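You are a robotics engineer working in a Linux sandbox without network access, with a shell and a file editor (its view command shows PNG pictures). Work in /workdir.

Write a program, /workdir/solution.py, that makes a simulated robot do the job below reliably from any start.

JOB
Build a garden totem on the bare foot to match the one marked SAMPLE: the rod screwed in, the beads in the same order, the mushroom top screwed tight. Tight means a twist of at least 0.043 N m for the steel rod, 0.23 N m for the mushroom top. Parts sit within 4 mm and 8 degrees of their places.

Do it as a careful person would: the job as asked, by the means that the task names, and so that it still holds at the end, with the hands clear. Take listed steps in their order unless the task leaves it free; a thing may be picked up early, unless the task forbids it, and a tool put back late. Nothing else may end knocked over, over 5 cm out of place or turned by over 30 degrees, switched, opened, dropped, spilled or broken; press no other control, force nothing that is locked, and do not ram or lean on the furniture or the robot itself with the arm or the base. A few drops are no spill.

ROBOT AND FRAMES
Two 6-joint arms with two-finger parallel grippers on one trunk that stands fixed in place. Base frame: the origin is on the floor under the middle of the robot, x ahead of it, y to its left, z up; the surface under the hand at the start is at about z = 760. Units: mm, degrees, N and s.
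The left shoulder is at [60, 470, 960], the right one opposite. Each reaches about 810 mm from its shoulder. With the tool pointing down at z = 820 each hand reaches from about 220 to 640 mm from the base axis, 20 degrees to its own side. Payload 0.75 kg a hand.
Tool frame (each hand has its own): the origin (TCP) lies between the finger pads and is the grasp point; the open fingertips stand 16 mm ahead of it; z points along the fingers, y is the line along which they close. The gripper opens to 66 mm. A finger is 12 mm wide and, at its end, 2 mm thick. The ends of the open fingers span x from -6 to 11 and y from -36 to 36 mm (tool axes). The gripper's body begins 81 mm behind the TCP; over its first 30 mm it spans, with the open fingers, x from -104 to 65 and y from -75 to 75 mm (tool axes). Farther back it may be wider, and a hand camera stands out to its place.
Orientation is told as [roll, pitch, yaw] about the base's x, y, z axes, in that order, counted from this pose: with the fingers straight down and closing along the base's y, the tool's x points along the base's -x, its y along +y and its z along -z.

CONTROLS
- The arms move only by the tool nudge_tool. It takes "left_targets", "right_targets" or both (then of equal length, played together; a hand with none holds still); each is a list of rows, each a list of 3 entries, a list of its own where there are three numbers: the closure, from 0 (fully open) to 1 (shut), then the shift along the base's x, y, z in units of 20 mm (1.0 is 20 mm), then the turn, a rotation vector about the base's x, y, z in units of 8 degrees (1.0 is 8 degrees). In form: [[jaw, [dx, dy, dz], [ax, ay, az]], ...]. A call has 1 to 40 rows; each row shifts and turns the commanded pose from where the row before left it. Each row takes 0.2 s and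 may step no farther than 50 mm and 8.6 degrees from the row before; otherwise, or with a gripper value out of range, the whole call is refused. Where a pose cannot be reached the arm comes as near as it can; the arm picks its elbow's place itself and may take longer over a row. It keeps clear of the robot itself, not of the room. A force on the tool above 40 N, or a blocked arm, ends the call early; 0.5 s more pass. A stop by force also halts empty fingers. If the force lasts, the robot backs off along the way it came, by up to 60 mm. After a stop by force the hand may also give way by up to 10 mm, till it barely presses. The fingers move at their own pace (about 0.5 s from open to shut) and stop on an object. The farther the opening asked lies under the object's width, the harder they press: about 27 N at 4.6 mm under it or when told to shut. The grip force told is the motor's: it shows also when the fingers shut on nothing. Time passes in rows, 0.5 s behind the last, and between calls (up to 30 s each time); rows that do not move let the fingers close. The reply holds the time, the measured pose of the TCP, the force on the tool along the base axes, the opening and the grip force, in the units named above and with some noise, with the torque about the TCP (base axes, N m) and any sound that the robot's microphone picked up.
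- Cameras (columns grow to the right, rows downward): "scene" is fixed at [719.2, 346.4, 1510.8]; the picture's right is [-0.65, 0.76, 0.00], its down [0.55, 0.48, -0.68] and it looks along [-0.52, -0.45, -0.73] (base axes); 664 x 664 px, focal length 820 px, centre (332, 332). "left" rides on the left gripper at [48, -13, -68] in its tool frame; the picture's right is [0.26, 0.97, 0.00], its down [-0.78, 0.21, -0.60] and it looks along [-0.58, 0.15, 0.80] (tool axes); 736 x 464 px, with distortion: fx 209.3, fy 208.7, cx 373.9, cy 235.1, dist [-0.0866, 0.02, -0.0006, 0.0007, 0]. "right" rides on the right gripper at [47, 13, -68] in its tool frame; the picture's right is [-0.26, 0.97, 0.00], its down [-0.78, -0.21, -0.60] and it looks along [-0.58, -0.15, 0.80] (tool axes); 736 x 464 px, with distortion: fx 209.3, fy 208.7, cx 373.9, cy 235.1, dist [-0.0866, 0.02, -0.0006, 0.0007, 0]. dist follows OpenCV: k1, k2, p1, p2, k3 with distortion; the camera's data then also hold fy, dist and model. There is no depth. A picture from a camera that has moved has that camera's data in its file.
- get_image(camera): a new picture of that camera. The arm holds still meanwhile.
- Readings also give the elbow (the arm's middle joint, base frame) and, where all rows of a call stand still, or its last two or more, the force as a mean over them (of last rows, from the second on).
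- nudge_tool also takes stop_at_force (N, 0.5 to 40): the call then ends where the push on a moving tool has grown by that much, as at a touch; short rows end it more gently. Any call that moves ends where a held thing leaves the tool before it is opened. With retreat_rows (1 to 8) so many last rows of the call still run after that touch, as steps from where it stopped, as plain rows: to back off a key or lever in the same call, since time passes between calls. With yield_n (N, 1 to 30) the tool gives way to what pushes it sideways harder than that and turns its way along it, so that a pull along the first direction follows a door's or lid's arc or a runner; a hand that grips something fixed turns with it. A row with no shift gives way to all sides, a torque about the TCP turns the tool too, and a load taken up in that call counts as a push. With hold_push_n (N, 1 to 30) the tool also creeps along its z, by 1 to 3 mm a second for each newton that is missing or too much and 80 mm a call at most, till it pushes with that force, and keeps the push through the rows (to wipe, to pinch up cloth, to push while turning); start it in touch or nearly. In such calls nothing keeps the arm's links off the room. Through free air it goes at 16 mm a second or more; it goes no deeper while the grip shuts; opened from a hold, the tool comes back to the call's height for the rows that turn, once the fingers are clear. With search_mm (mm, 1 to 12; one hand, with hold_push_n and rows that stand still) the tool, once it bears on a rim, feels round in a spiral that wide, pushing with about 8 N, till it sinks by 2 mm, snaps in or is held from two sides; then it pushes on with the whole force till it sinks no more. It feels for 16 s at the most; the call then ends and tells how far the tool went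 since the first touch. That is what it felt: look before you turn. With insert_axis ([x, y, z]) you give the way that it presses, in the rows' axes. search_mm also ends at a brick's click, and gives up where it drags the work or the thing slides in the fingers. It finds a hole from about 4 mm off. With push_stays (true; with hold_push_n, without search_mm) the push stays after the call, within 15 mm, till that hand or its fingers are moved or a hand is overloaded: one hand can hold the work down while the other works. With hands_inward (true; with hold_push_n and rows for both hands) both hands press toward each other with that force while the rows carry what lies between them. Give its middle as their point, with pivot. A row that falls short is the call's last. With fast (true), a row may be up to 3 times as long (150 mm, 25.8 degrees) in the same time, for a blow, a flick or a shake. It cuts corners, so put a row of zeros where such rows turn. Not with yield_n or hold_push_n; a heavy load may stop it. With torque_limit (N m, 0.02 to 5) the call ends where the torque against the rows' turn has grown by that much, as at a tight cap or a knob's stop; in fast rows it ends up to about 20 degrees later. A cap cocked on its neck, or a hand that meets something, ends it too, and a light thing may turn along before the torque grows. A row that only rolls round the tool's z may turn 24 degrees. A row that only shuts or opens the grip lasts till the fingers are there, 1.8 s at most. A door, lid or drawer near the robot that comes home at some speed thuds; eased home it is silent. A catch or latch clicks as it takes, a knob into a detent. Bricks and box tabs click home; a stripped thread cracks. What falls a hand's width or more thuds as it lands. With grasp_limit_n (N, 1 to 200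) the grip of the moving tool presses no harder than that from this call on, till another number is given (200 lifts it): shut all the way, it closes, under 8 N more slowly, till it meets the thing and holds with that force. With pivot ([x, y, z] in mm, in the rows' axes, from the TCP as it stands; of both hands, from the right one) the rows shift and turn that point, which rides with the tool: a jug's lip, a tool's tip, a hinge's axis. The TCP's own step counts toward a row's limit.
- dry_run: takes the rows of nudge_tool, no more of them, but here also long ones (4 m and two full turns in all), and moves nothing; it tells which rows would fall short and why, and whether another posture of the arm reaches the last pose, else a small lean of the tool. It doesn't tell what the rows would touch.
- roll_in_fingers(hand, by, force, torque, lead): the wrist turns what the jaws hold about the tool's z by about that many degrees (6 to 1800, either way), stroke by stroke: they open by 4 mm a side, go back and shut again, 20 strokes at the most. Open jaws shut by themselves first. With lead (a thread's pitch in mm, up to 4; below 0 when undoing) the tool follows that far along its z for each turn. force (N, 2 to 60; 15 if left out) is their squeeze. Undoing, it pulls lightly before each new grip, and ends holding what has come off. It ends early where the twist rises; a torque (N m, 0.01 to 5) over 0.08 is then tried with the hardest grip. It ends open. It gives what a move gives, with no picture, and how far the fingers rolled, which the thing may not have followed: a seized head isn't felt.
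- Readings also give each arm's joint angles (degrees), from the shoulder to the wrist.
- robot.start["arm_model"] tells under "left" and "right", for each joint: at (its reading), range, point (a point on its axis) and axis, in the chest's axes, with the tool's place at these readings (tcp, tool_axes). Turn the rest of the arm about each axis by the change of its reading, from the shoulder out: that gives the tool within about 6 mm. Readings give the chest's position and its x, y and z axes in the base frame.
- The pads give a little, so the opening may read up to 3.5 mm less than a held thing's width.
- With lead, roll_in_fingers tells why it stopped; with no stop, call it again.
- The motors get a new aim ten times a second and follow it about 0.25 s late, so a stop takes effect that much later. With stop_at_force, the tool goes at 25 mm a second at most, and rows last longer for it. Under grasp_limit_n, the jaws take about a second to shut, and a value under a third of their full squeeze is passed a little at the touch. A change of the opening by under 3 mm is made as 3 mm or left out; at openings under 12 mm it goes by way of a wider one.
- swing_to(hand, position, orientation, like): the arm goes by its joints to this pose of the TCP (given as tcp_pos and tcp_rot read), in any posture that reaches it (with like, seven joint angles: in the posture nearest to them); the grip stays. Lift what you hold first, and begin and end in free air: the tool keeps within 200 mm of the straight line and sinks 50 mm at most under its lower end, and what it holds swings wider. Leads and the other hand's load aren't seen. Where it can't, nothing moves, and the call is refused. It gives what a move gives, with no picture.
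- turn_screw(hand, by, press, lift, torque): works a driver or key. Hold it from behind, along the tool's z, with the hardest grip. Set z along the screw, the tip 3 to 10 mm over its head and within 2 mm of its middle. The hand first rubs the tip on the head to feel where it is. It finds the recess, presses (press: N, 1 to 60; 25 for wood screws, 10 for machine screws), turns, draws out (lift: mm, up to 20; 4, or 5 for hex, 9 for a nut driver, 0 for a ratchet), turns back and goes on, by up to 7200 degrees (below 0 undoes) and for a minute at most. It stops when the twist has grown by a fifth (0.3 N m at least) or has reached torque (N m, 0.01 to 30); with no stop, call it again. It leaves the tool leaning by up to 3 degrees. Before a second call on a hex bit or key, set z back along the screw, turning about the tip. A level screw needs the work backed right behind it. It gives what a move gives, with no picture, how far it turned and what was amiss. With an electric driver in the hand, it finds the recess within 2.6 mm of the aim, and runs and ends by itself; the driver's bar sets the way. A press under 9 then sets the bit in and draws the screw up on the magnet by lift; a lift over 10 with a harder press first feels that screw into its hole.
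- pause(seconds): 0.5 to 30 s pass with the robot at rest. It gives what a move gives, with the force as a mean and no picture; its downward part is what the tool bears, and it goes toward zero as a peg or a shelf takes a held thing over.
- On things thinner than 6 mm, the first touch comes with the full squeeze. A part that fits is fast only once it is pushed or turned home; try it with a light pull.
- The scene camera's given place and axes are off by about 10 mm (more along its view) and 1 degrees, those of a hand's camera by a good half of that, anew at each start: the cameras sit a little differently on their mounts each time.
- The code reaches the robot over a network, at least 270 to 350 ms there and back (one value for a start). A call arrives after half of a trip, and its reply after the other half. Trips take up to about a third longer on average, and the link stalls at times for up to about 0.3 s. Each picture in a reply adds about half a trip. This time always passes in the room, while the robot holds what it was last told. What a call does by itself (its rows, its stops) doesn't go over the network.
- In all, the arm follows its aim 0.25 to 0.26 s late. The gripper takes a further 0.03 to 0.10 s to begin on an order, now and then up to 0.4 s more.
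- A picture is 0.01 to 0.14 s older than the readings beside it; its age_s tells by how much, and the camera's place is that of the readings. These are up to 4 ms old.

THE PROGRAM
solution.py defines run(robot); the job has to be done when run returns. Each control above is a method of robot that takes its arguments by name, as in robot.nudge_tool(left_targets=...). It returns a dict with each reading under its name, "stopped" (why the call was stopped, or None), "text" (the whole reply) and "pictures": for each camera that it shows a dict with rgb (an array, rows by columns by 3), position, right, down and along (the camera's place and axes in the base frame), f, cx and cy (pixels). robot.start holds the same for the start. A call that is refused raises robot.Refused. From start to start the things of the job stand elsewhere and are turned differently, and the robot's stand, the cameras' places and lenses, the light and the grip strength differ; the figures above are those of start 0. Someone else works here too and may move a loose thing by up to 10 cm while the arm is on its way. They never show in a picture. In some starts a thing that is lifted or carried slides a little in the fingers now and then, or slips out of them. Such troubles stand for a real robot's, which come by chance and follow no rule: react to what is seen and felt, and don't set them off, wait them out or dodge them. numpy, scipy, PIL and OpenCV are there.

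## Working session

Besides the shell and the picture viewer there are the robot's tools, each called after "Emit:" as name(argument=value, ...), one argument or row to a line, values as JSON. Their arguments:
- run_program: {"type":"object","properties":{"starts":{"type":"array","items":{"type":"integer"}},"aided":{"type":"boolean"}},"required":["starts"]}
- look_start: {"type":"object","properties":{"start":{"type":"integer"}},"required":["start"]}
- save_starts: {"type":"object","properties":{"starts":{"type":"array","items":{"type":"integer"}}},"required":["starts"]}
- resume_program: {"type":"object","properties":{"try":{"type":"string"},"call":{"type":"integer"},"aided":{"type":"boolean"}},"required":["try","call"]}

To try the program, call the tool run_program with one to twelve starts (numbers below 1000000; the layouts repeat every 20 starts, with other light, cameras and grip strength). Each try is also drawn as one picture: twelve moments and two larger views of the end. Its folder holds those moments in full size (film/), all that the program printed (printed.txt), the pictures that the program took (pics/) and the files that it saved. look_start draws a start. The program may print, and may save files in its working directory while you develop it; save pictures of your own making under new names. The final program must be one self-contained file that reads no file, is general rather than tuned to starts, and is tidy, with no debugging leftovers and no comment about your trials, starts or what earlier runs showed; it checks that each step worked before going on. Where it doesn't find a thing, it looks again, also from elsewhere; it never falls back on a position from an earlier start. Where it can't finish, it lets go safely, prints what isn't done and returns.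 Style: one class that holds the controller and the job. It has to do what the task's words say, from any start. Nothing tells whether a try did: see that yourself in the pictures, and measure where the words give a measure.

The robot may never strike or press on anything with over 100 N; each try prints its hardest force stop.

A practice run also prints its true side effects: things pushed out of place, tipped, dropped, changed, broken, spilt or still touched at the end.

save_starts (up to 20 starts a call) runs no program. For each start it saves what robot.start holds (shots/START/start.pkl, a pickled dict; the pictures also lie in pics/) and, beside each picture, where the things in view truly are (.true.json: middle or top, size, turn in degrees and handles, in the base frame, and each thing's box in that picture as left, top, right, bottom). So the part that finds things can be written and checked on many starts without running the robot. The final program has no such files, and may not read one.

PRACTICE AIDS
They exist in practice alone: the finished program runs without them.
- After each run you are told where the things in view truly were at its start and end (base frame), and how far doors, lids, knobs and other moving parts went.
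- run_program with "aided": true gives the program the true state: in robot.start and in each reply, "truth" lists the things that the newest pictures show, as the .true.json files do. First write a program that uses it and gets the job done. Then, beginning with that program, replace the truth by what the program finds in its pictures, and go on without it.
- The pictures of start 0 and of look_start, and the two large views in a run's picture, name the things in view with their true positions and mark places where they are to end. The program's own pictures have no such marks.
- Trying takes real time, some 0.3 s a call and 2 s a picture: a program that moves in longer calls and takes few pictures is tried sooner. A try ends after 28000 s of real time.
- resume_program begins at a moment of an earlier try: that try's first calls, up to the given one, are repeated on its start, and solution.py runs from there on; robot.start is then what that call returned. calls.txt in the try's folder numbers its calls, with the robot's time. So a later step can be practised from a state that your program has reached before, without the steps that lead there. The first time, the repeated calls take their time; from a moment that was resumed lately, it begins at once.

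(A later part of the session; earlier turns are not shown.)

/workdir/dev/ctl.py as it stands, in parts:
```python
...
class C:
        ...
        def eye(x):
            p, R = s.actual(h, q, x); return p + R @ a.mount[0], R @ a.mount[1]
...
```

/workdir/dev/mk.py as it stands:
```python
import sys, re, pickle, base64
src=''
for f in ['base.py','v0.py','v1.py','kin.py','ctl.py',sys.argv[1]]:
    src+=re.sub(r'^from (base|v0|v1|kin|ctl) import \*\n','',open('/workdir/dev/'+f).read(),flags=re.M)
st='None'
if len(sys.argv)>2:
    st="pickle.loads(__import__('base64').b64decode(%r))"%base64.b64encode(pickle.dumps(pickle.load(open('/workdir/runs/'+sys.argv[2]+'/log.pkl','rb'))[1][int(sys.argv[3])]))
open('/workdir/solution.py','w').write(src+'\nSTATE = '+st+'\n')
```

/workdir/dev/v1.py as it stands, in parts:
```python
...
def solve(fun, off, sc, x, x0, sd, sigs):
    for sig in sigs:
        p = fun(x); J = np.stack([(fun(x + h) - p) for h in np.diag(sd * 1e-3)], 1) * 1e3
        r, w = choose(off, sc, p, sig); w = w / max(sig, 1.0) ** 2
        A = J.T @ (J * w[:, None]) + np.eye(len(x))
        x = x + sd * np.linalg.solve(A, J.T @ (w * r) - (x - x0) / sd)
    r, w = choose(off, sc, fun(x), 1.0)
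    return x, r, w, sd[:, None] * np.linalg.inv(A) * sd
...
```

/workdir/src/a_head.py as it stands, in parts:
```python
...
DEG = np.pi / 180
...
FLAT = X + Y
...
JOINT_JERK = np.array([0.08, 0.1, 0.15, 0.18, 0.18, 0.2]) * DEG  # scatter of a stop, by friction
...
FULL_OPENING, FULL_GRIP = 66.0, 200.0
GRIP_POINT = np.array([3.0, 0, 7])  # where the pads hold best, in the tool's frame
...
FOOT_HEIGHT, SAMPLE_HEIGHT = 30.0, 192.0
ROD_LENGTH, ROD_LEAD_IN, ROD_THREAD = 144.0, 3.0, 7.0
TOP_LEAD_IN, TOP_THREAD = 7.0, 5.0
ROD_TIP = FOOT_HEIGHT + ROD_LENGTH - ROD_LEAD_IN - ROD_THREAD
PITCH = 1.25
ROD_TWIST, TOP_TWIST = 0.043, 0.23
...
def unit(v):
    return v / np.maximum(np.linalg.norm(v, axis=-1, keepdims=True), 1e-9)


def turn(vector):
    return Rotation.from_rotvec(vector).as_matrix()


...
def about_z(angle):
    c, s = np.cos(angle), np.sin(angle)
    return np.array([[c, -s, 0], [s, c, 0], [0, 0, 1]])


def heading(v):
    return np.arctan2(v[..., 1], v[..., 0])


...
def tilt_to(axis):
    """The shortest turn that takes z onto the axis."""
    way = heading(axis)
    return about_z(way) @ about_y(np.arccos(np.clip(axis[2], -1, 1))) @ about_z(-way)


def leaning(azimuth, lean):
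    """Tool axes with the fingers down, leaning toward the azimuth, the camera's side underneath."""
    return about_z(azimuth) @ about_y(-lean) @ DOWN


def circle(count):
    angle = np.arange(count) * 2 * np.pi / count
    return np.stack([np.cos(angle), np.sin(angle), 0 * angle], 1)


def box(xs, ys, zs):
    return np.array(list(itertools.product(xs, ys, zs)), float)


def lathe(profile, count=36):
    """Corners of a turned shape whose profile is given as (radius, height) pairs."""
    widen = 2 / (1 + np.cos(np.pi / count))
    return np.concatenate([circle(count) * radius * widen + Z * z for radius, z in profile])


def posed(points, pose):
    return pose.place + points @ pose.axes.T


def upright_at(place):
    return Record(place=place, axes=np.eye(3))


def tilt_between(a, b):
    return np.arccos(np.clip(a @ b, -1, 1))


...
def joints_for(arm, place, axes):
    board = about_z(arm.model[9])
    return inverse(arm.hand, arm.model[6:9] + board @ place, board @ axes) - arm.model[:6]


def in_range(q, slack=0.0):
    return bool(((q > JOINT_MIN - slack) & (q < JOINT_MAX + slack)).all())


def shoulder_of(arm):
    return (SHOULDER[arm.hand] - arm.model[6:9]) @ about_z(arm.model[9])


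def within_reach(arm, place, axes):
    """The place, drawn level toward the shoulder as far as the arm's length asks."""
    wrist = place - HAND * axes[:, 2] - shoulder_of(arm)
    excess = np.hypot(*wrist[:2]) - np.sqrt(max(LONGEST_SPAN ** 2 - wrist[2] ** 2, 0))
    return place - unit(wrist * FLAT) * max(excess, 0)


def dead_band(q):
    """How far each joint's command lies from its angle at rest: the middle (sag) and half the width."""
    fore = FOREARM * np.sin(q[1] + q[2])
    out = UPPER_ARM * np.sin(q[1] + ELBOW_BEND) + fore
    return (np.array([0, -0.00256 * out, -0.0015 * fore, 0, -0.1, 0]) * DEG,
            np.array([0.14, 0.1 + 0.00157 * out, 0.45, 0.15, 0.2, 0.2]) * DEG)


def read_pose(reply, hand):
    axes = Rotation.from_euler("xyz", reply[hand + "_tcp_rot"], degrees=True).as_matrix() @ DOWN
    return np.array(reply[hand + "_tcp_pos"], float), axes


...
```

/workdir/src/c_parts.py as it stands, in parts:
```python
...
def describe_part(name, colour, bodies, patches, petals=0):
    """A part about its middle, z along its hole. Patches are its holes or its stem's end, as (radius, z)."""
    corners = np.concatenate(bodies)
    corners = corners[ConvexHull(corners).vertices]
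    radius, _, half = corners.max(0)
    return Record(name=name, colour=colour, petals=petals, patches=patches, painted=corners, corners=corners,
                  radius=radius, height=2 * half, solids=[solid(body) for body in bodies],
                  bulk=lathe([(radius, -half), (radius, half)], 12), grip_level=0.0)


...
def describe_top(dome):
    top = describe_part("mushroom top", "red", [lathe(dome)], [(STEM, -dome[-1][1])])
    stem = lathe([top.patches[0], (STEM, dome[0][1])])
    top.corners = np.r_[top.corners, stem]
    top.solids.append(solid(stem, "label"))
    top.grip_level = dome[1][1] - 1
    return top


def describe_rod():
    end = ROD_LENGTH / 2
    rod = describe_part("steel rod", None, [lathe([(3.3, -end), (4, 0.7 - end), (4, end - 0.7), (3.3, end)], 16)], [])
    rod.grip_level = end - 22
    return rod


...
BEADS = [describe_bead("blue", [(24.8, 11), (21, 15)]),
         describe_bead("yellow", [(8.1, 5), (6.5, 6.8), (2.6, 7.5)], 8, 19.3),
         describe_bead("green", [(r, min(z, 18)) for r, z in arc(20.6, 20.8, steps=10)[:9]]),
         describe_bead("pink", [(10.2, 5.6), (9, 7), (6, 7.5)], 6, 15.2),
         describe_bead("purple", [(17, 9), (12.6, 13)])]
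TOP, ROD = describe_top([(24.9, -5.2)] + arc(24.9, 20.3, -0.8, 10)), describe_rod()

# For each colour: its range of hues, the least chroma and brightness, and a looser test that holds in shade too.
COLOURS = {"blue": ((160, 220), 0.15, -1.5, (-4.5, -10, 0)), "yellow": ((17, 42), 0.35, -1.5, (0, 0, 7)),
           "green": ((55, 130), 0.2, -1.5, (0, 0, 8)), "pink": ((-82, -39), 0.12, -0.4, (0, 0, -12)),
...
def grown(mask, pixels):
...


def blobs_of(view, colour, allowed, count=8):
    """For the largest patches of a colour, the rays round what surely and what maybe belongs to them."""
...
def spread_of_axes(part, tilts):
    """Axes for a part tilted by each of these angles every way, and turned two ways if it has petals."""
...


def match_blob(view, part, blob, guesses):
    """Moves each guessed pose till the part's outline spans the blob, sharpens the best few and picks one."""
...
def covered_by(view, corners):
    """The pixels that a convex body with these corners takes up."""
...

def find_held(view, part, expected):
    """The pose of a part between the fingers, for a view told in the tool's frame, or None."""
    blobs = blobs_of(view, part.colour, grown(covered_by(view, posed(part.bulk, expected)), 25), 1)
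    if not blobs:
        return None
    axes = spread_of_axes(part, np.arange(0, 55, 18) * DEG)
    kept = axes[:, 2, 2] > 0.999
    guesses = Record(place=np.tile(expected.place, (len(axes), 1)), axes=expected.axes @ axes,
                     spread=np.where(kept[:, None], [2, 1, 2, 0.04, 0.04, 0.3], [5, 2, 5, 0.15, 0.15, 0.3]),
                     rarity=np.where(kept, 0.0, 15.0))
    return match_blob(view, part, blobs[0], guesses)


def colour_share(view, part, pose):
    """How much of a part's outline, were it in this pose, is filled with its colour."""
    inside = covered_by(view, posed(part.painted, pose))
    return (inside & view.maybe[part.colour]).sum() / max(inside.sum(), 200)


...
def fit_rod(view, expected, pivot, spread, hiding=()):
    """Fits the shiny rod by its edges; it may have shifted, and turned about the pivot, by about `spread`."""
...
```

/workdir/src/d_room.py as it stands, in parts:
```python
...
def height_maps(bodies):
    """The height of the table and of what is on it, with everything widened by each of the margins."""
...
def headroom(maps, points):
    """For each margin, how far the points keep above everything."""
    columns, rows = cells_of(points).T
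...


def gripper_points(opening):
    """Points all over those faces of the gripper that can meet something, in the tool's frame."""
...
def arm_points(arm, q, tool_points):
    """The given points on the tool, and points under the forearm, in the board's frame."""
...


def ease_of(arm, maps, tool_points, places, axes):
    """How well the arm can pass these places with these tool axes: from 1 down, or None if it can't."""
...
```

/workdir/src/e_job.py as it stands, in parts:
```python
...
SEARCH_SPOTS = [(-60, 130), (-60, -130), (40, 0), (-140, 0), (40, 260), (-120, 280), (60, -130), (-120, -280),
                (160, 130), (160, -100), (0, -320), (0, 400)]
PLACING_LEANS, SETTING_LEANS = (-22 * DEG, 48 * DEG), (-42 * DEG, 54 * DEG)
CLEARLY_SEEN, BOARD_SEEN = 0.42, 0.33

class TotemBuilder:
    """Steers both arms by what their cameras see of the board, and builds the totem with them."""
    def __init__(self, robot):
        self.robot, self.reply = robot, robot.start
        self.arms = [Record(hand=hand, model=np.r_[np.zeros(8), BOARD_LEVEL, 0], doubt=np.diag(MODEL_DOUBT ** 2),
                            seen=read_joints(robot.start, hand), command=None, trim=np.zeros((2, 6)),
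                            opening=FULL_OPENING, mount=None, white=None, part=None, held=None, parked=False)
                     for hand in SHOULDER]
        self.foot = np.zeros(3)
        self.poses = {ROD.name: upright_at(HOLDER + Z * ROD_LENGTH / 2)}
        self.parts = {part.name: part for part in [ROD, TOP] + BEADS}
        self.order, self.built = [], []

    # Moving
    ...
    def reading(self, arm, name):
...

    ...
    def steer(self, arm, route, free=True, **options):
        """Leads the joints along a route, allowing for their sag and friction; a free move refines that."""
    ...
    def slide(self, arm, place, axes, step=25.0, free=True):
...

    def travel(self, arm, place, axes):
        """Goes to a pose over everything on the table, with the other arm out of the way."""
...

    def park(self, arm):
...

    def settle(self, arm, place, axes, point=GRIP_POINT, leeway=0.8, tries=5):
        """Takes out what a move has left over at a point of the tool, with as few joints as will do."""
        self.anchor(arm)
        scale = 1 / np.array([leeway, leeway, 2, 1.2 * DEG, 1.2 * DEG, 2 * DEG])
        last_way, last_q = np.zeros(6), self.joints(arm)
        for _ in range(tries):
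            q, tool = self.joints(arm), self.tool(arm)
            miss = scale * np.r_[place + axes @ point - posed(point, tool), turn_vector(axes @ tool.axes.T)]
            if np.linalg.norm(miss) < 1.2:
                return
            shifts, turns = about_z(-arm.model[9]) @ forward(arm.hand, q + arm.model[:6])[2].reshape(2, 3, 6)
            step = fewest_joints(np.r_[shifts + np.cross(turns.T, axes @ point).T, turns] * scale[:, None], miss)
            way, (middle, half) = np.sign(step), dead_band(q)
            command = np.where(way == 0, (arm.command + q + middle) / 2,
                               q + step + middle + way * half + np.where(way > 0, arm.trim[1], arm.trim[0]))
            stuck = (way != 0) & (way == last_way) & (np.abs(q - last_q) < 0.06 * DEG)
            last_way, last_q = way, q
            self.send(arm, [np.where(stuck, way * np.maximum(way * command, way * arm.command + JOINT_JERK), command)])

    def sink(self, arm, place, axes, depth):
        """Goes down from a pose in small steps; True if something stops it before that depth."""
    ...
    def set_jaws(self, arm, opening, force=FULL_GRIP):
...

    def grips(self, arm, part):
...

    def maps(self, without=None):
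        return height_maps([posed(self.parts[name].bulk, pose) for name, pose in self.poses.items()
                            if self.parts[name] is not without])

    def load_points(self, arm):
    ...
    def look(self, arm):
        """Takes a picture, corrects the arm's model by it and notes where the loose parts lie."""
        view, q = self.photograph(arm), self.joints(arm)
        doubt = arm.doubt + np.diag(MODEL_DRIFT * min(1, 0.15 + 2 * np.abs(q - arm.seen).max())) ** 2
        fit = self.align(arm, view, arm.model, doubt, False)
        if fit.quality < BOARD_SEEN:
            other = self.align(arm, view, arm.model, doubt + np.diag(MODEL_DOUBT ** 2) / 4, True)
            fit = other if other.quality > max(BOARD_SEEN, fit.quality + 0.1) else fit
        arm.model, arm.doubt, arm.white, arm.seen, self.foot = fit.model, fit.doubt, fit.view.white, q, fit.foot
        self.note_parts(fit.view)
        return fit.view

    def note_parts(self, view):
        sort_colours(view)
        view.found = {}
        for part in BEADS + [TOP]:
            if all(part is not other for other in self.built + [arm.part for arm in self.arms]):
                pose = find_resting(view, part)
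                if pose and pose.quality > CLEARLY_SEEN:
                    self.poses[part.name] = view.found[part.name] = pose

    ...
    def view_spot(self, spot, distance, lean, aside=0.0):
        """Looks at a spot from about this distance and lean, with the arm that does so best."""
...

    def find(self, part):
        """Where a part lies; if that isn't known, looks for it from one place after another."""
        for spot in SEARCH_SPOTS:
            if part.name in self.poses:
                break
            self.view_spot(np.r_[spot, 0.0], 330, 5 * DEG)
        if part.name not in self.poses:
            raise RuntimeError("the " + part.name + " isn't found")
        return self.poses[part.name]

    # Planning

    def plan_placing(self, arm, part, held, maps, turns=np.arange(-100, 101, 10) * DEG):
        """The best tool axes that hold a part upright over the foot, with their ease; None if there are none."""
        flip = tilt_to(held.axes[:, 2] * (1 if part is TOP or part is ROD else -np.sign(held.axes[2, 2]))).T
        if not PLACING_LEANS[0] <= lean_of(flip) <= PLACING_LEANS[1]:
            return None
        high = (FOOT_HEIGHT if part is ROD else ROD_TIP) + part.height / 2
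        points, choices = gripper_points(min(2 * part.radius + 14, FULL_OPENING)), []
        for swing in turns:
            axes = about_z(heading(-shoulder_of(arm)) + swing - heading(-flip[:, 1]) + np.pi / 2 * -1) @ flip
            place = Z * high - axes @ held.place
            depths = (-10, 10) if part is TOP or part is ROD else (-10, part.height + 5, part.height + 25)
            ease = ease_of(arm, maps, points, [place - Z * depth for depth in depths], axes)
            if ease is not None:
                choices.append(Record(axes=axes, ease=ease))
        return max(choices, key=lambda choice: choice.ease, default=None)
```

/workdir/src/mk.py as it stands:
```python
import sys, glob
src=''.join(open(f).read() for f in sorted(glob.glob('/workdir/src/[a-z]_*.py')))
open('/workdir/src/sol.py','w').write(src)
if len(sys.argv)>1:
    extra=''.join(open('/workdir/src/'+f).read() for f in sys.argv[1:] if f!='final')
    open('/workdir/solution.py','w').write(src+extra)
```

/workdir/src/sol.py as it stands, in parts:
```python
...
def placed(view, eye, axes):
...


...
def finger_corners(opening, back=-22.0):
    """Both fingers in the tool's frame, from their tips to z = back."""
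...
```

```bash
cd /workdir/src; python3 - <<'EOF'
import re
s=open('a_head.py').read()
s=s.replace('''def read_pose(reply, hand):''','''def fewest_joints(jacobian, miss):
    """The joint step that takes out a miss best, given that each joint that moves stops a little off."""
    choices = []
    for used in itertools.product((0, 1), repeat=6):
        columns = jacobian * used
        step = np.linalg.solve(columns.T @ columns + 30 * np.eye(6), columns.T @ miss)
        step = np.sign(step) * used * np.maximum(np.abs(step), 1.5 * JOINT_JERK)
        choices.append((((miss - jacobian @ step) ** 2).sum() + ((columns * JOINT_JERK) ** 2).sum(), step))
    return min(choices, key=lambda choice: choice[0])[1]


def read_pose(reply, hand):''')
open('a_head.py','w').write(s)

s=open('c_parts.py').read()
old=s[s.index('def find_held'):s.index('def colour_share')]
new='''def find_near(view, part, expected, play):
    """The pose of a part that should be about where it is expected, give or take its play; or None."""
    blobs = blobs_of(view, part.colour, grown(covered_by(view, posed(part.bulk, expected)), 25), 1)
    if not blobs:
        return None
    axes = spread_of_axes(part, np.arange(0, 55, 18) * DEG)
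    kept = axes[:, 2, 2] > 0.999
    guesses = Record(place=np.tile(expected.place, (len(axes), 1)), axes=expected.axes @ axes,
                     spread=np.where(kept[:, None], np.r_[play, 0.04, 0.04, 0.3], np.r_[2.5 * play, 0.15, 0.15, 0.3]),
                     rarity=np.where(kept, 0.0, 15.0))
    return match_blob(view, part, blobs[0], guesses)


'''
s=s.replace(old,new)
open('c_parts.py','w').write(s)

s=open('d_room.py').read()
s=s.rstrip('\n')+'''


def axis_near(part, pose, way):
    """The part's axis; for a part that is alike at both ends, the end that points more this way."""
    axis = pose.axes[:, 2]
    return -axis if part is not TOP and axis @ way < 0 else axis


def upright_grip(part, held):
    """The tool's lean that holds a part upright, and the tool's axes that do so at azimuth zero."""
    up = axis_near(part, held, -Z - 0.1 * X)
    lean = np.arctan2(-up[0], -up[2])
    return lean, tilt_to(leaning(0, lean) @ up).T @ leaning(0, lean)


def opening_for(part):
    return min(2 * part.radius + 20, FULL_OPENING)


def grasp_with(part, pose, axes, maps):
    """Where these tool axes take a part, with the fingertips just clear of the ground; None if they can't."""
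    way = unit(Z - axes[:, 1] * axes[2, 1])
    place = pose.place + axis_near(part, pose, Z) * part.grip_level - axes @ GRIP_POINT
    tips = box((-1, 4, 9), np.linspace(2 * part.radius - 3, opening_for(part) + 4, 6) / 2, (16,))
    lack = 2.5 - headroom(maps, place + np.r_[tips, tips * [1, -1, 1]] @ axes.T)[0]
    place = place + way * max(lack, 0) / way[2]
    held = Record(place=(pose.place - place) @ axes * [1, 0, 1], axes=axes.T @ pose.axes)
    return Record(place=place, axes=axes, way=way, held=held, lack=max(lack, 0)) if lack < 8 else None


def release_height(part, held, axes, seat):
    """How low a bead's middle can be led down the rod before the fingers or the palm meet something."""
    fingers = np.concatenate(finger_corners(2 * part.radius))
    lowest = min(((fingers - held.place) @ axes[2]).min(), -part.height / 2)
    return max(seat - part.height / 2 - lowest + 1.5, ROD_TIP + (74 + held.place[2]) / axes[2, 2])


'''
open('d_room.py','w').write(s)

s=open('e_job.py').read()
s=s[:s.index('    # Planning')]
s=s.replace('''            way, (middle, half) = np.sign(step), dead_band(q)
''','''            if not step.any():
                return
            way, (middle, half) = np.sign(step), dead_band(q)
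''')
s=s.replace('''    def maps(self, without=None):
        return height_maps([posed(self.parts[name].bulk, pose) for name, pose in self.poses.items()
                            if self.parts[name] is not without])
''','''    def maps(self, *without):
        return height_maps([posed(PARTS[name].bulk, pose) for name, pose in self.poses.items() if name not in without])
''')
s=s.replace("self.parts[name]","PARTS[name]").replace("        self.parts = {part.name: part for part in [ROD, TOP] + BEADS}\n","")
s=s.replace("        self.order, self.built = [], []\n","        self.last_spots, self.order, self.built = {}, [], []\n")
s=s.replace("            if all(part is not other for other in self.built + [arm.part for arm in self.arms]):","            if part.name not in self.built and part is not arm_part:")
s=s.replace("    def note_parts(self, view):\n","    def note_parts(self, view, arm_part=None):\n").replace("self.foot = fit.model, fit.doubt, fit.view.white, q, fit.foot\n        self.note_parts(fit.view)\n","self.foot = fit.model, fit.doubt, fit.view.white, q, fit.foot\n        fit.view.quality = fit.quality\n        self.note_parts(fit.view, arm.part)\n")
s=s[:s.index('    def find(self, part):')]
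s+='''    def find(self, part):
        """Where a part lies; if that isn't known, looks for it from one place after another."""
        near = [self.last_spots[part.name][:2]] if part.name in self.last_spots else []
        for spot in near + SEARCH_SPOTS:
            if part.name in self.poses:
                break
            self.view_spot(np.r_[spot, 0.0], 300, 5 * DEG)
        if part.name not in self.poses:
            raise RuntimeError("the " + part.name + " isn't found")
        return self.poses[part.name]

    def forget(self, part):
        self.last_spots[part.name] = self.poses.pop(part.name).place

    def look_at_foot(self, arm):
        view = self.look(arm)
        if view.quality < BOARD_SEEN:
            raise RuntimeError("the foot doesn't show where it should")
        return view

    def sight(self, arm, part, view, expected, play):
        """The pose of a part that stands on the board or the totem about where it is expected, or None."""
        if part is ROD:
            fingers = [posed(corners, self.tool(arm)) for corners in finger_corners(self.reading(arm, "grip_width"))]
            pose = fit_rod(view, expected, expected.place * FLAT, np.r_[play, 0.012, 0.012, 0.001], fingers)
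        else:
            pose = find_near(view, part, expected, play)
        return pose if pose and pose.quality > SEEN else None

    def check_hold(self, arm, view):
        """Corrects how the part sits in the fingers, if the picture shows that it has slid."""
        view = placed(view, arm.mount.eye, arm.mount.axes)
        if arm.part is ROD:
            seen = fit_rod(view, arm.held, GRIP_POINT, np.array([1, 0.5, 2, 0.02, 0.08, 0.02]),
                           finger_corners(self.reading(arm, "grip_width"), -45.0))
        else:
            seen = find_near(view, arm.part, arm.held, np.array([2, 1, 2.0]))
        if seen and seen.quality > SEEN:
            shift = posed(arm.part.lower_end(arm.held), seen) - posed(arm.part.lower_end(arm.held), arm.held)
            if np.linalg.norm(shift) > 1.5 or tilt_between(axis_near(arm.part, seen, arm.held.axes[:, 2]),
                                                           arm.held.axes[:, 2]) > 5 * DEG:
                arm.held = seen

    # Planning

    def seat(self, part):
        """The height of a part's middle on the finished totem."""
        if part is ROD:
            return ROD_TIP - ROD_LENGTH / 2
        if part is TOP:
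            return ROD_TIP - TOP_LEAD_IN - TOP_THREAD + part.height / 2
        below = itertools.takewhile(lambda bead: bead is not part, self.order)
        return FOOT_HEIGHT + sum(bead.height for bead in below) + part.height / 2

    def plan_placing(self, arm, part, held, maps):
        """The best tool axes that hold a part upright over the foot, with their ease; None if there are none."""
        lean, upright = upright_grip(part, held)
        if not PLACING_LEANS[0] <= lean <= PLACING_LEANS[1]:
            return None
        seat, points, choices = self.seat(part), gripper_points(opening_for(part)), []
        lowest = seat if part is ROD or part is TOP else release_height(part, held, upright, seat)
        for swing in np.arange(-105, 106, 15) * DEG:
            axes = about_z(heading(-shoulder_of(arm)) + swing) @ upright
            places = [Z * height - axes @ held.place for height in (lowest, part.entry + part.height / 2 + 20)]
            ease = ease_of(arm, maps, points, places, axes)
            if ease is not None:
                choices.append(Record(axes=axes, ease=ease - (lowest - seat) / 100))
        return max(choices, key=lambda choice: choice.ease, default=None)

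    def plan_grasp(self, part, pose):
        """The best way to take a part; one that needs no second grasp, if there is one."""
        maps, totem_maps = self.maps(part.name), self.maps(part.name, *self.built)
        points, choices = gripper_points(opening_for(part)), []
        frame = tilt_to(axis_near(part, pose, Z))
        for arm, lean in itertools.product(self.arms, GRASP_LEANS):
            held = Record(place=GRIP_POINT - part.grip_level * leaning(0, lean)[2], axes=leaning(0, lean).T)
            placing = self.plan_placing(arm, part, held, totem_maps)
            lean = upright_grip(part, held)[0] if placing is None and abs(lean) <= np.pi / 2 else lean
            worth = (placing.ease - abs(lean - part.best_lean) / 3 if placing
                     else -2 - 3 * abs(lean - np.clip(lean, *SETTING_LEANS)))
            for way in circle(24):
                axes = frame @ about_z(heading(way)) @ held.axes.T
                if axes[2, 2] > -np.cos(56 * DEG) or abs(axes[2, 1]) > 0.45:
                    continue
                grasp = grasp_with(part, pose, axes, maps)
                if grasp:
                    places = [grasp.place, grasp.place + 25 * grasp.way, within_reach(arm, grasp.place + 140 * Z, axes)]
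                    grasp.arm, ease = arm, ease_of(arm, maps, points, places, axes)
                    if ease is not None:
                        choices.append((worth + ease - abs(axes[2, 1]) / 2 - grasp.lack / 50 - 0.1 * arm.parked, grasp))
        if not choices:
            raise RuntimeError("the " + part.name + " can't be reached")
        return max(choices, key=lambda choice: choice[0])[1]

    def plan_strokes(self, part):
        """The arm, and its tool axes in clockwise order, for the widest stroke about the totem's axis."""
        maps, points, choices = self.maps(*self.built), gripper_points(opening_for(part)), []
        spot = Z * (self.seat(part) + part.grip_level + 3)
        for arm, lean in itertools.product(self.arms, np.array([0, 14, 22, 30, 38, 46]) * DEG):
            def free(axes):
                q = joints_for(arm, spot - axes @ GRIP_POINT, axes)
                return in_range(q, -5 * DEG) and headroom(maps, arm_points(arm, q, points))[2] > 5

            swings = np.arange(56, -57, -8) if lean else np.arange(120, -121, -20)
            sweep = [leaning(heading(-shoulder_of(arm)) + swing * DEG, lean) for swing in swings]
            for run in [list(run) for passable, run in itertools.groupby(sweep, free) if passable]:
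                angle = (len(run) - 1) * (swings[0] - swings[1]) * DEG
                choices.append(Record(arm=arm, sweep=run, angle=angle, fast=not lean, worth=angle - lean / 2))
        plan = max(choices, key=lambda choice: choice.worth, default=None)
        if not plan or plan.angle < 20 * DEG:
            raise RuntimeError("there is no room to turn the " + part.name)
        return plan

    # Handling the parts

    def approach(self, part):
        """Brings the open fingers round a part, looking on the way; None if it doesn't lie as was thought."""
        pose = self.find(part)
        grasp = self.plan_grasp(part, pose)
        arm = grasp.arm
        self.set_jaws(arm, opening_for(part))
        self.travel(arm, within_reach(arm, grasp.place + 65 * grasp.way, grasp.axes), grasp.axes)
        for height in (25, 0, None):
            view = self.look(arm)
            seen = self.sight(arm, part, view, pose, np.full(3, 0.5)) if part is ROD else view.found.get(part.name)
            if not seen and height != 25 and (part is ROD or colour_share(view, part, pose) > 0.8):
                seen = pose
            if not seen:
                self.forget(part)
                return None
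            before, after = axis_near(part, pose, Z), axis_near(part, seen, axis_near(part, pose, Z))
            if np.linalg.norm(seen.place - pose.place) > (12 if height == 25 else 5) or tilt_between(before, after) > 0.2:
                return None
            pose, grasp = seen, grasp_with(part, seen, turn(np.cross(before, after)) @ grasp.axes, self.maps(part.name))
            if not grasp:
                return None
            if height is not None:
                self.slide(arm, grasp.place + height * grasp.way, grasp.axes, 12)
            if height != 25:
                self.settle(arm, grasp.place, grasp.axes, leeway=1.0)
        grasp.arm, tool = arm, self.tool(arm)
        grasp.held = Record(place=(pose.place - tool.place) @ tool.axes * [1, 0, 1], axes=grasp.held.axes)
        return grasp

    def pick_up(self, part):
        grasp = next(filter(None, (self.approach(part) for _ in range(6))), None)
        if not grasp:
            raise RuntimeError("the " + part.name + " doesn't keep still")
        arm = grasp.arm
        self.set_jaws(arm, 0)
        if not self.grips(arm, part):
            raise RuntimeError("the grasp missed the " + part.name)
        self.forget(part)
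        arm.part, arm.held = part, grasp.held
        self.slide(arm, grasp.place + 40 * grasp.way, grasp.axes, 10, free=False)
        return arm

    def let_go(self, arm, clear_at):
        """Opens the fingers where they are and lifts them to this height."""
        part, tool = arm.part, self.tool(arm)
        self.poses[part.name] = Record(place=posed(arm.held.place, tool), axes=tool.axes @ arm.held.axes)
        arm.part = None
        self.set_jaws(arm, opening_for(part))
        self.slide(arm, tool.place * FLAT + Z * clear_at, tool.axes, 15)

    def set_down(self, arm):
        """Puts the held part on a free spot of the board, as nearly upright as the arm can hold it."""
        part, held, maps, choices = arm.part, arm.held, self.maps(), []
        wanted, points = upright_grip(part, held)[0], gripper_points(opening_for(part))
        spots = [spot for spot in box(range(-100, 41, 35), range(-90, 196, 35), (0,))
                 if headroom(maps, spot + np.r_[circle(8) * 25, [Z]])[-1] >= 0]
        for spot, swing, share in itertools.product(spots, np.arange(-120, 121, 30) * DEG, (1, 0.85, 0.7)):
            lean = share * np.clip(wanted, *SETTING_LEANS)
            axes = leaning(heading(spot - shoulder_of(arm)) + swing, lean)
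            place = spot - axes @ held.place * FLAT + Z * (1 - (posed(part.corners, held) @ axes[2]).min())
            ease = ease_of(arm, maps, points, [place, place + 40 * Z], axes)
            if ease is not None:
                choices.append((ease - 3 * abs(lean - wanted), place, axes))
        if not choices:
            raise RuntimeError("there is no room to put the " + part.name + " down")
        _, place, axes = max(choices, key=lambda choice: choice[0])
        self.travel(arm, place + 30 * Z, axes)
        self.look(arm)
        self.slide(arm, place + 6 * Z, axes, 12)
        self.sink(arm, place + 6 * Z, axes, 6)
        self.let_go(arm, place[2] + 70)
        self.forget(part)

    def bring_over_foot(self, part):
        """Takes a part and holds it upright a little over its way in; gives the arm and its tool axes."""
        arm = next((arm for arm in self.arms if arm.part is part), None)
        for _ in range(8):
            if not arm or not arm.part:
                arm = self.pick_up(part)
            held = arm.held
            plan = self.plan_placing(arm, part, held, self.maps(*self.built))
            if not plan:
                self.set_down(arm)
                continue
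            self.travel(arm, self.place_over(arm, plan.axes, 20), plan.axes)
            self.check_hold(arm, self.look_at_foot(arm))
            if tilt_between(axis_near(part, arm.held, held.axes[:, 2]), held.axes[:, 2]) < 3 * DEG:
                return arm, plan.axes
        raise RuntimeError("the " + part.name + " can't be held upright")

    def place_over(self, arm, axes, gap):
        """The tool's place that holds the part's lower end this far over its way in."""
        return self.foot + Z * (arm.part.entry + gap) - axes @ lower_end(arm.part, arm.held)

    def touch_down(self, arm, axes, offset, depth):
        """Lowers the part at this offset from the totem's axis; gives how far its end got into its way in."""
        end = lower_end(arm.part, arm.held)
        self.slide(arm, self.place_over(arm, axes, 4) + offset, axes, 8)
        self.look_at_foot(arm)
        place = self.place_over(arm, axes, 4) + offset
        self.settle(arm, place, axes, end, 0.5)
        self.sink(arm, place, axes, depth + 4)
        return arm.part.entry - posed(end, self.tool(arm))[2]

    def enter(self, part, depth, enough):
        """Feeds a part's lower end into the foot or onto the rod, feeling about if it doesn't go at once."""
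        arm, axes = self.bring_over_foot(part)
        rim = self.touch_down(arm, axes, 9 * unit(axes[:, 1] * FLAT), depth) if part is ROD else 0.0
        for offset in PROBES * part.capture:
            if self.touch_down(arm, axes, offset, depth) > rim + enough:
                return arm, axes
        self.slide(arm, self.place_over(arm, axes, 20), axes, 8)
        raise RuntimeError("the " + part.name + " doesn't go in")

    def height_on_totem(self, arm, part, view):
        """How far over its seat a part shows on the totem; None if it doesn't show there."""
        middle = upright_at(self.foot + Z * (self.seat(part) + part.thread / 2))
        seen = self.sight(arm, part, view, middle, np.array([0.7, 0.7, 4]))
        if not seen or np.linalg.norm((seen.place - self.foot)[:2]) > 5 or abs(seen.place[2] - middle.place[2]) > 12:
            return None
        return seen.place[2] - self.seat(part)

    def add(self, part):
        """Stands the rod in the foot, threads a bead or sets the top on the rod, and sees that it is there."""
        if part.name not in self.poses and not any(arm.part for arm in self.arms):
            view = self.view_spot(Z * self.seat(part), 190, 25 * DEG)
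            arm = view.arm
        elif part.name in self.poses and np.linalg.norm(self.poses[part.name].place[:2]) < 10:
            view = self.view_spot(Z * self.seat(part), 190, 25 * DEG)
            arm = view.arm
        else:
            view = None
        if view is None or self.height_on_totem(arm, part, view) is None:
            if view and part.name in self.poses and np.linalg.norm(self.poses[part.name].place[:2]) < 10:
                self.forget(part)
            if part is ROD:
                arm, axes = self.enter(part, ROD_LEAD_IN + 3, 1.8)
            elif part is TOP:
                arm, axes = self.enter(part, TOP_LEAD_IN + 3, 4.0)
            else:
                arm, axes = self.enter(part, 12, 8.0)
                height = release_height(part, arm.held, axes, self.seat(part))
                self.slide(arm, self.foot + Z * height - axes @ arm.held.place, axes, 8, free=False)
            self.let_go(arm, max(self.seat(part) + part.height / 2 + part.thread, ROD_TIP) + 35)
            self.poses[part.name] = upright_at(self.foot + Z * (self.seat(part) + part.thread))
            self.built.append(part.name)
            if self.height_on_totem(arm, part, self.look_at_foot(arm)) is None:
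                self.built.pop()
                raise RuntimeError("the " + part.name + " doesn't show on the totem")
        else:
            self.poses[part.name] = upright_at(self.foot + Z * (self.seat(part) + part.thread))
            self.built.append(part.name)

    # Screwing

    def sweep(self, plan, height, back=False):
        spot, sweep = self.foot + Z * height, plan.sweep[::-1] if back else plan.sweep
        route = [joints_for(plan.arm, spot - axes @ GRIP_POINT, axes) for axes in sweep]
        self.steer(plan.arm, route[1:], free=back, rests=1 if back else 2, fast=plan.fast)
        return self.reading(plan.arm, "wrist_torque")[2]

    def stroke(self, plan, part, height, force, push):
        """Grips at this height, turns clockwise, lets go and turns back; gives the twist that was read."""
        arm, axes = plan.arm, plan.sweep[0]
        self.settle(arm, self.foot + Z * height - axes @ GRIP_POINT, axes, leeway=1.3, tries=3)
        self.set_jaws(arm, 0, force)
        if not self.grips(arm, part):
            raise RuntimeError("the fingers missed the " + part.name)
        twist = self.sweep(plan, height - push)
        self.set_jaws(arm, min(2 * part.radius + 13, FULL_OPENING))
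        self.sweep(plan, height, back=True)
        return twist

    def rise_over(self, plan, part):
        """Goes over the totem and tells how far the part still stands over its seat."""
        arm, axes = plan.arm, plan.sweep[len(plan.sweep) // 2]
        self.set_jaws(arm, opening_for(part))
        place = self.foot + Z * (self.seat(part) + part.height / 2 + 35) - axes @ GRIP_POINT
        self.travel(arm, within_reach(arm, place, axes), axes)
        spare = self.height_on_totem(arm, part, self.look_at_foot(arm))
        if spare is None:
            raise RuntimeError("the " + part.name + " doesn't show on the totem")
        return float(np.clip(spare, 0, part.thread))

    def begin_strokes(self, plan, part, height):
        """Comes down round the part and makes a stroke with open fingers; gives the twist read by friction."""
        arm, axes = plan.arm, plan.sweep[len(plan.sweep) // 2]
        self.slide(arm, self.foot + Z * height - axes @ GRIP_POINT, axes, 12)
        self.sweep(Record(**{**vars(plan), "sweep": plan.sweep[:len(plan.sweep) // 2 + 1]}), height, back=True)
        self.look_at_foot(arm)
        idle = self.sweep(plan, height)
        self.look_at_foot(arm)
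        self.sweep(plan, height, back=True)
        return idle

    def tighten_rod(self):
        """The rod's small twist drowns in the joints' friction: turns on till it shows home, then some more."""
        plan = self.plan_strokes(ROD)
        for _ in range(4):
            spare = self.rise_over(plan, ROD)
            height = self.seat(ROD) + ROD.grip_level + spare
            self.begin_strokes(plan, ROD, height)
            for done in np.arange(0, spare + 1.5, PITCH * plan.angle / (2 * np.pi)):
                self.stroke(plan, ROD, height - min(done, spare), FULL_GRIP, 4 if spare - done > 3 else 1.5)
            if spare < 1.5:
                self.poses[ROD.name] = upright_at(self.foot + Z * self.seat(ROD))
                return
        raise RuntimeError("the rod doesn't go down its thread")

    def tighten_top(self):
        """Turns the top till the fingers slip on it at a twist well over the one asked for."""
        plan = self.plan_strokes(TOP)
        spare = self.rise_over(plan, TOP)
        height = self.seat(TOP) + TOP.grip_level + spare
        idle, force, firm = self.begin_strokes(plan, TOP, height), 14.0, 0
        for done in np.arange(0, 2 * TOP_THREAD + 2, PITCH * plan.angle / (2 * np.pi)):
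            twist = self.stroke(plan, TOP, height - min(done, spare), force, 3 if spare - done > 2 else 1.5) - idle
            firm = firm + 1 if twist > 1.5 * TOP_TWIST else 0
            if firm == 2:
                break
            if not firm and (twist > 0.7 * TOP_TWIST or done > spare + 2):
                force += 3
        if self.rise_over(plan, TOP) > 2.5 or firm < 2:
            raise RuntimeError("the top doesn't screw tight")

    # The job

    def recover(self):
        """After a trouble: notes what has left the fingers, frees empty ones and lifts the hand."""
        for arm in self.arms:
            if arm.parked:
                continue
            tool = self.tool(arm)
            if arm.part and not self.grips(arm, arm.part):
                self.last_spots[arm.part.name], arm.part = tool.place, None
            if not arm.part:
                self.set_jaws(arm, FULL_OPENING)
            self.slide(arm, tool.place + Z * 30, tool.axes, 10)

    def attempt(self, step, *parts):
        for tries_left in range(4, -1, -1):
            try:
                return step(*parts)
            except (RuntimeError, self.robot.Refused) as trouble:
                if not tries_left:
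                    raise
                print("Trying again:", trouble)
                self.recover()

    def build(self):
        self.attempt(self.find_board)
        self.attempt(self.read_sample)
        self.attempt(self.add, ROD)
        self.attempt(self.tighten_rod)
        for bead in self.order:
            self.attempt(self.add, bead)
        self.attempt(self.add, TOP)
        self.attempt(self.tighten_top)
        for arm in self.arms:
            self.park(arm)


def run(robot):
    TotemBuilder(robot).build()
'''
s=s.replace("arm.part.lower_end(arm.held), seen) - posed(arm.part.lower_end(arm.held), arm.held)","XX")
s=s.replace("            shift = posed(XX\n","            shift = lower_end(arm.part, seen) - lower_end(arm.part, arm.held)\n")
s=s.replace("fit.view.quality = fit.quality\n","fit.view.quality, fit.view.arm = fit.quality, arm\n")
s=s.replace("CLEARLY_SEEN, BOARD_SEEN = 0.42, 0.33","""GRASP_LEANS = np.array([-150, -135, -120, -105, -90, -75, -60, -40, -20, -10, 0, 10, 18, 25, 32, 40, 47,
                        60, 75, 90, 105, 120, 135, 150, 165, 180]) * DEG
PROBES = np.r_[np.zeros((2, 3)), circle(6)[[0, 3, 1, 4, 2, 5]]]
SEEN, CLEARLY_SEEN, BOARD_SEEN = 0.2, 0.42, 0.33""")
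open('e_job.py','w').write(s)

s=open('c_parts.py').read()
s=s.replace("bulk=lathe([(radius, -half), (radius, half)], 12), grip_level=0.0)","bulk=lathe([(radius, -half), (radius, half)], 12), grip_level=0.0,\n                  best_lean=25 * DEG, entry=ROD_TIP, capture=3.0, thread=0.0)")
s=s.replace("    top.grip_level = dome[1][1] - 1\n","    top.grip_level, top.capture, top.thread = dome[1][1] - 1, 1.6, TOP_THREAD\n")
s=s.replace("    rod.grip_level = end - 22\n","    rod.grip_level, rod.entry, rod.capture, rod.thread = end - 22, FOOT_HEIGHT, 1.5, ROD_THREAD\n")
s=s.replace("\n# For each colour: its range","PARTS = {part.name: part for part in BEADS + [TOP, ROD]}\n\n# For each colour: its range")
open('c_parts.py','w').write(s)
s=open('d_room.py').read()
s=s.replace('''def opening_for(part):''','''def lower_end(part, held):
    return held.place - axis_near(part, held, -Z - 0.1 * X) * part.height / 2


def opening_for(part):''')
open('d_room.py','w').write(s)
EOF
python3 mk.py; python3 -c "import sol"; grep -n "TOP, ROD =" -A3 c_parts.py
```

```text
55:TOP, ROD = describe_top([(24.9, -5.2)] + arc(24.9, 20.3, -0.8, 10)), describe_rod()
56-PARTS = {part.name: part for part in BEADS + [TOP, ROD]}
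57-
58-# For each colour: its range of hues, the least chroma and brightness, and a looser test that holds in shade too.
```

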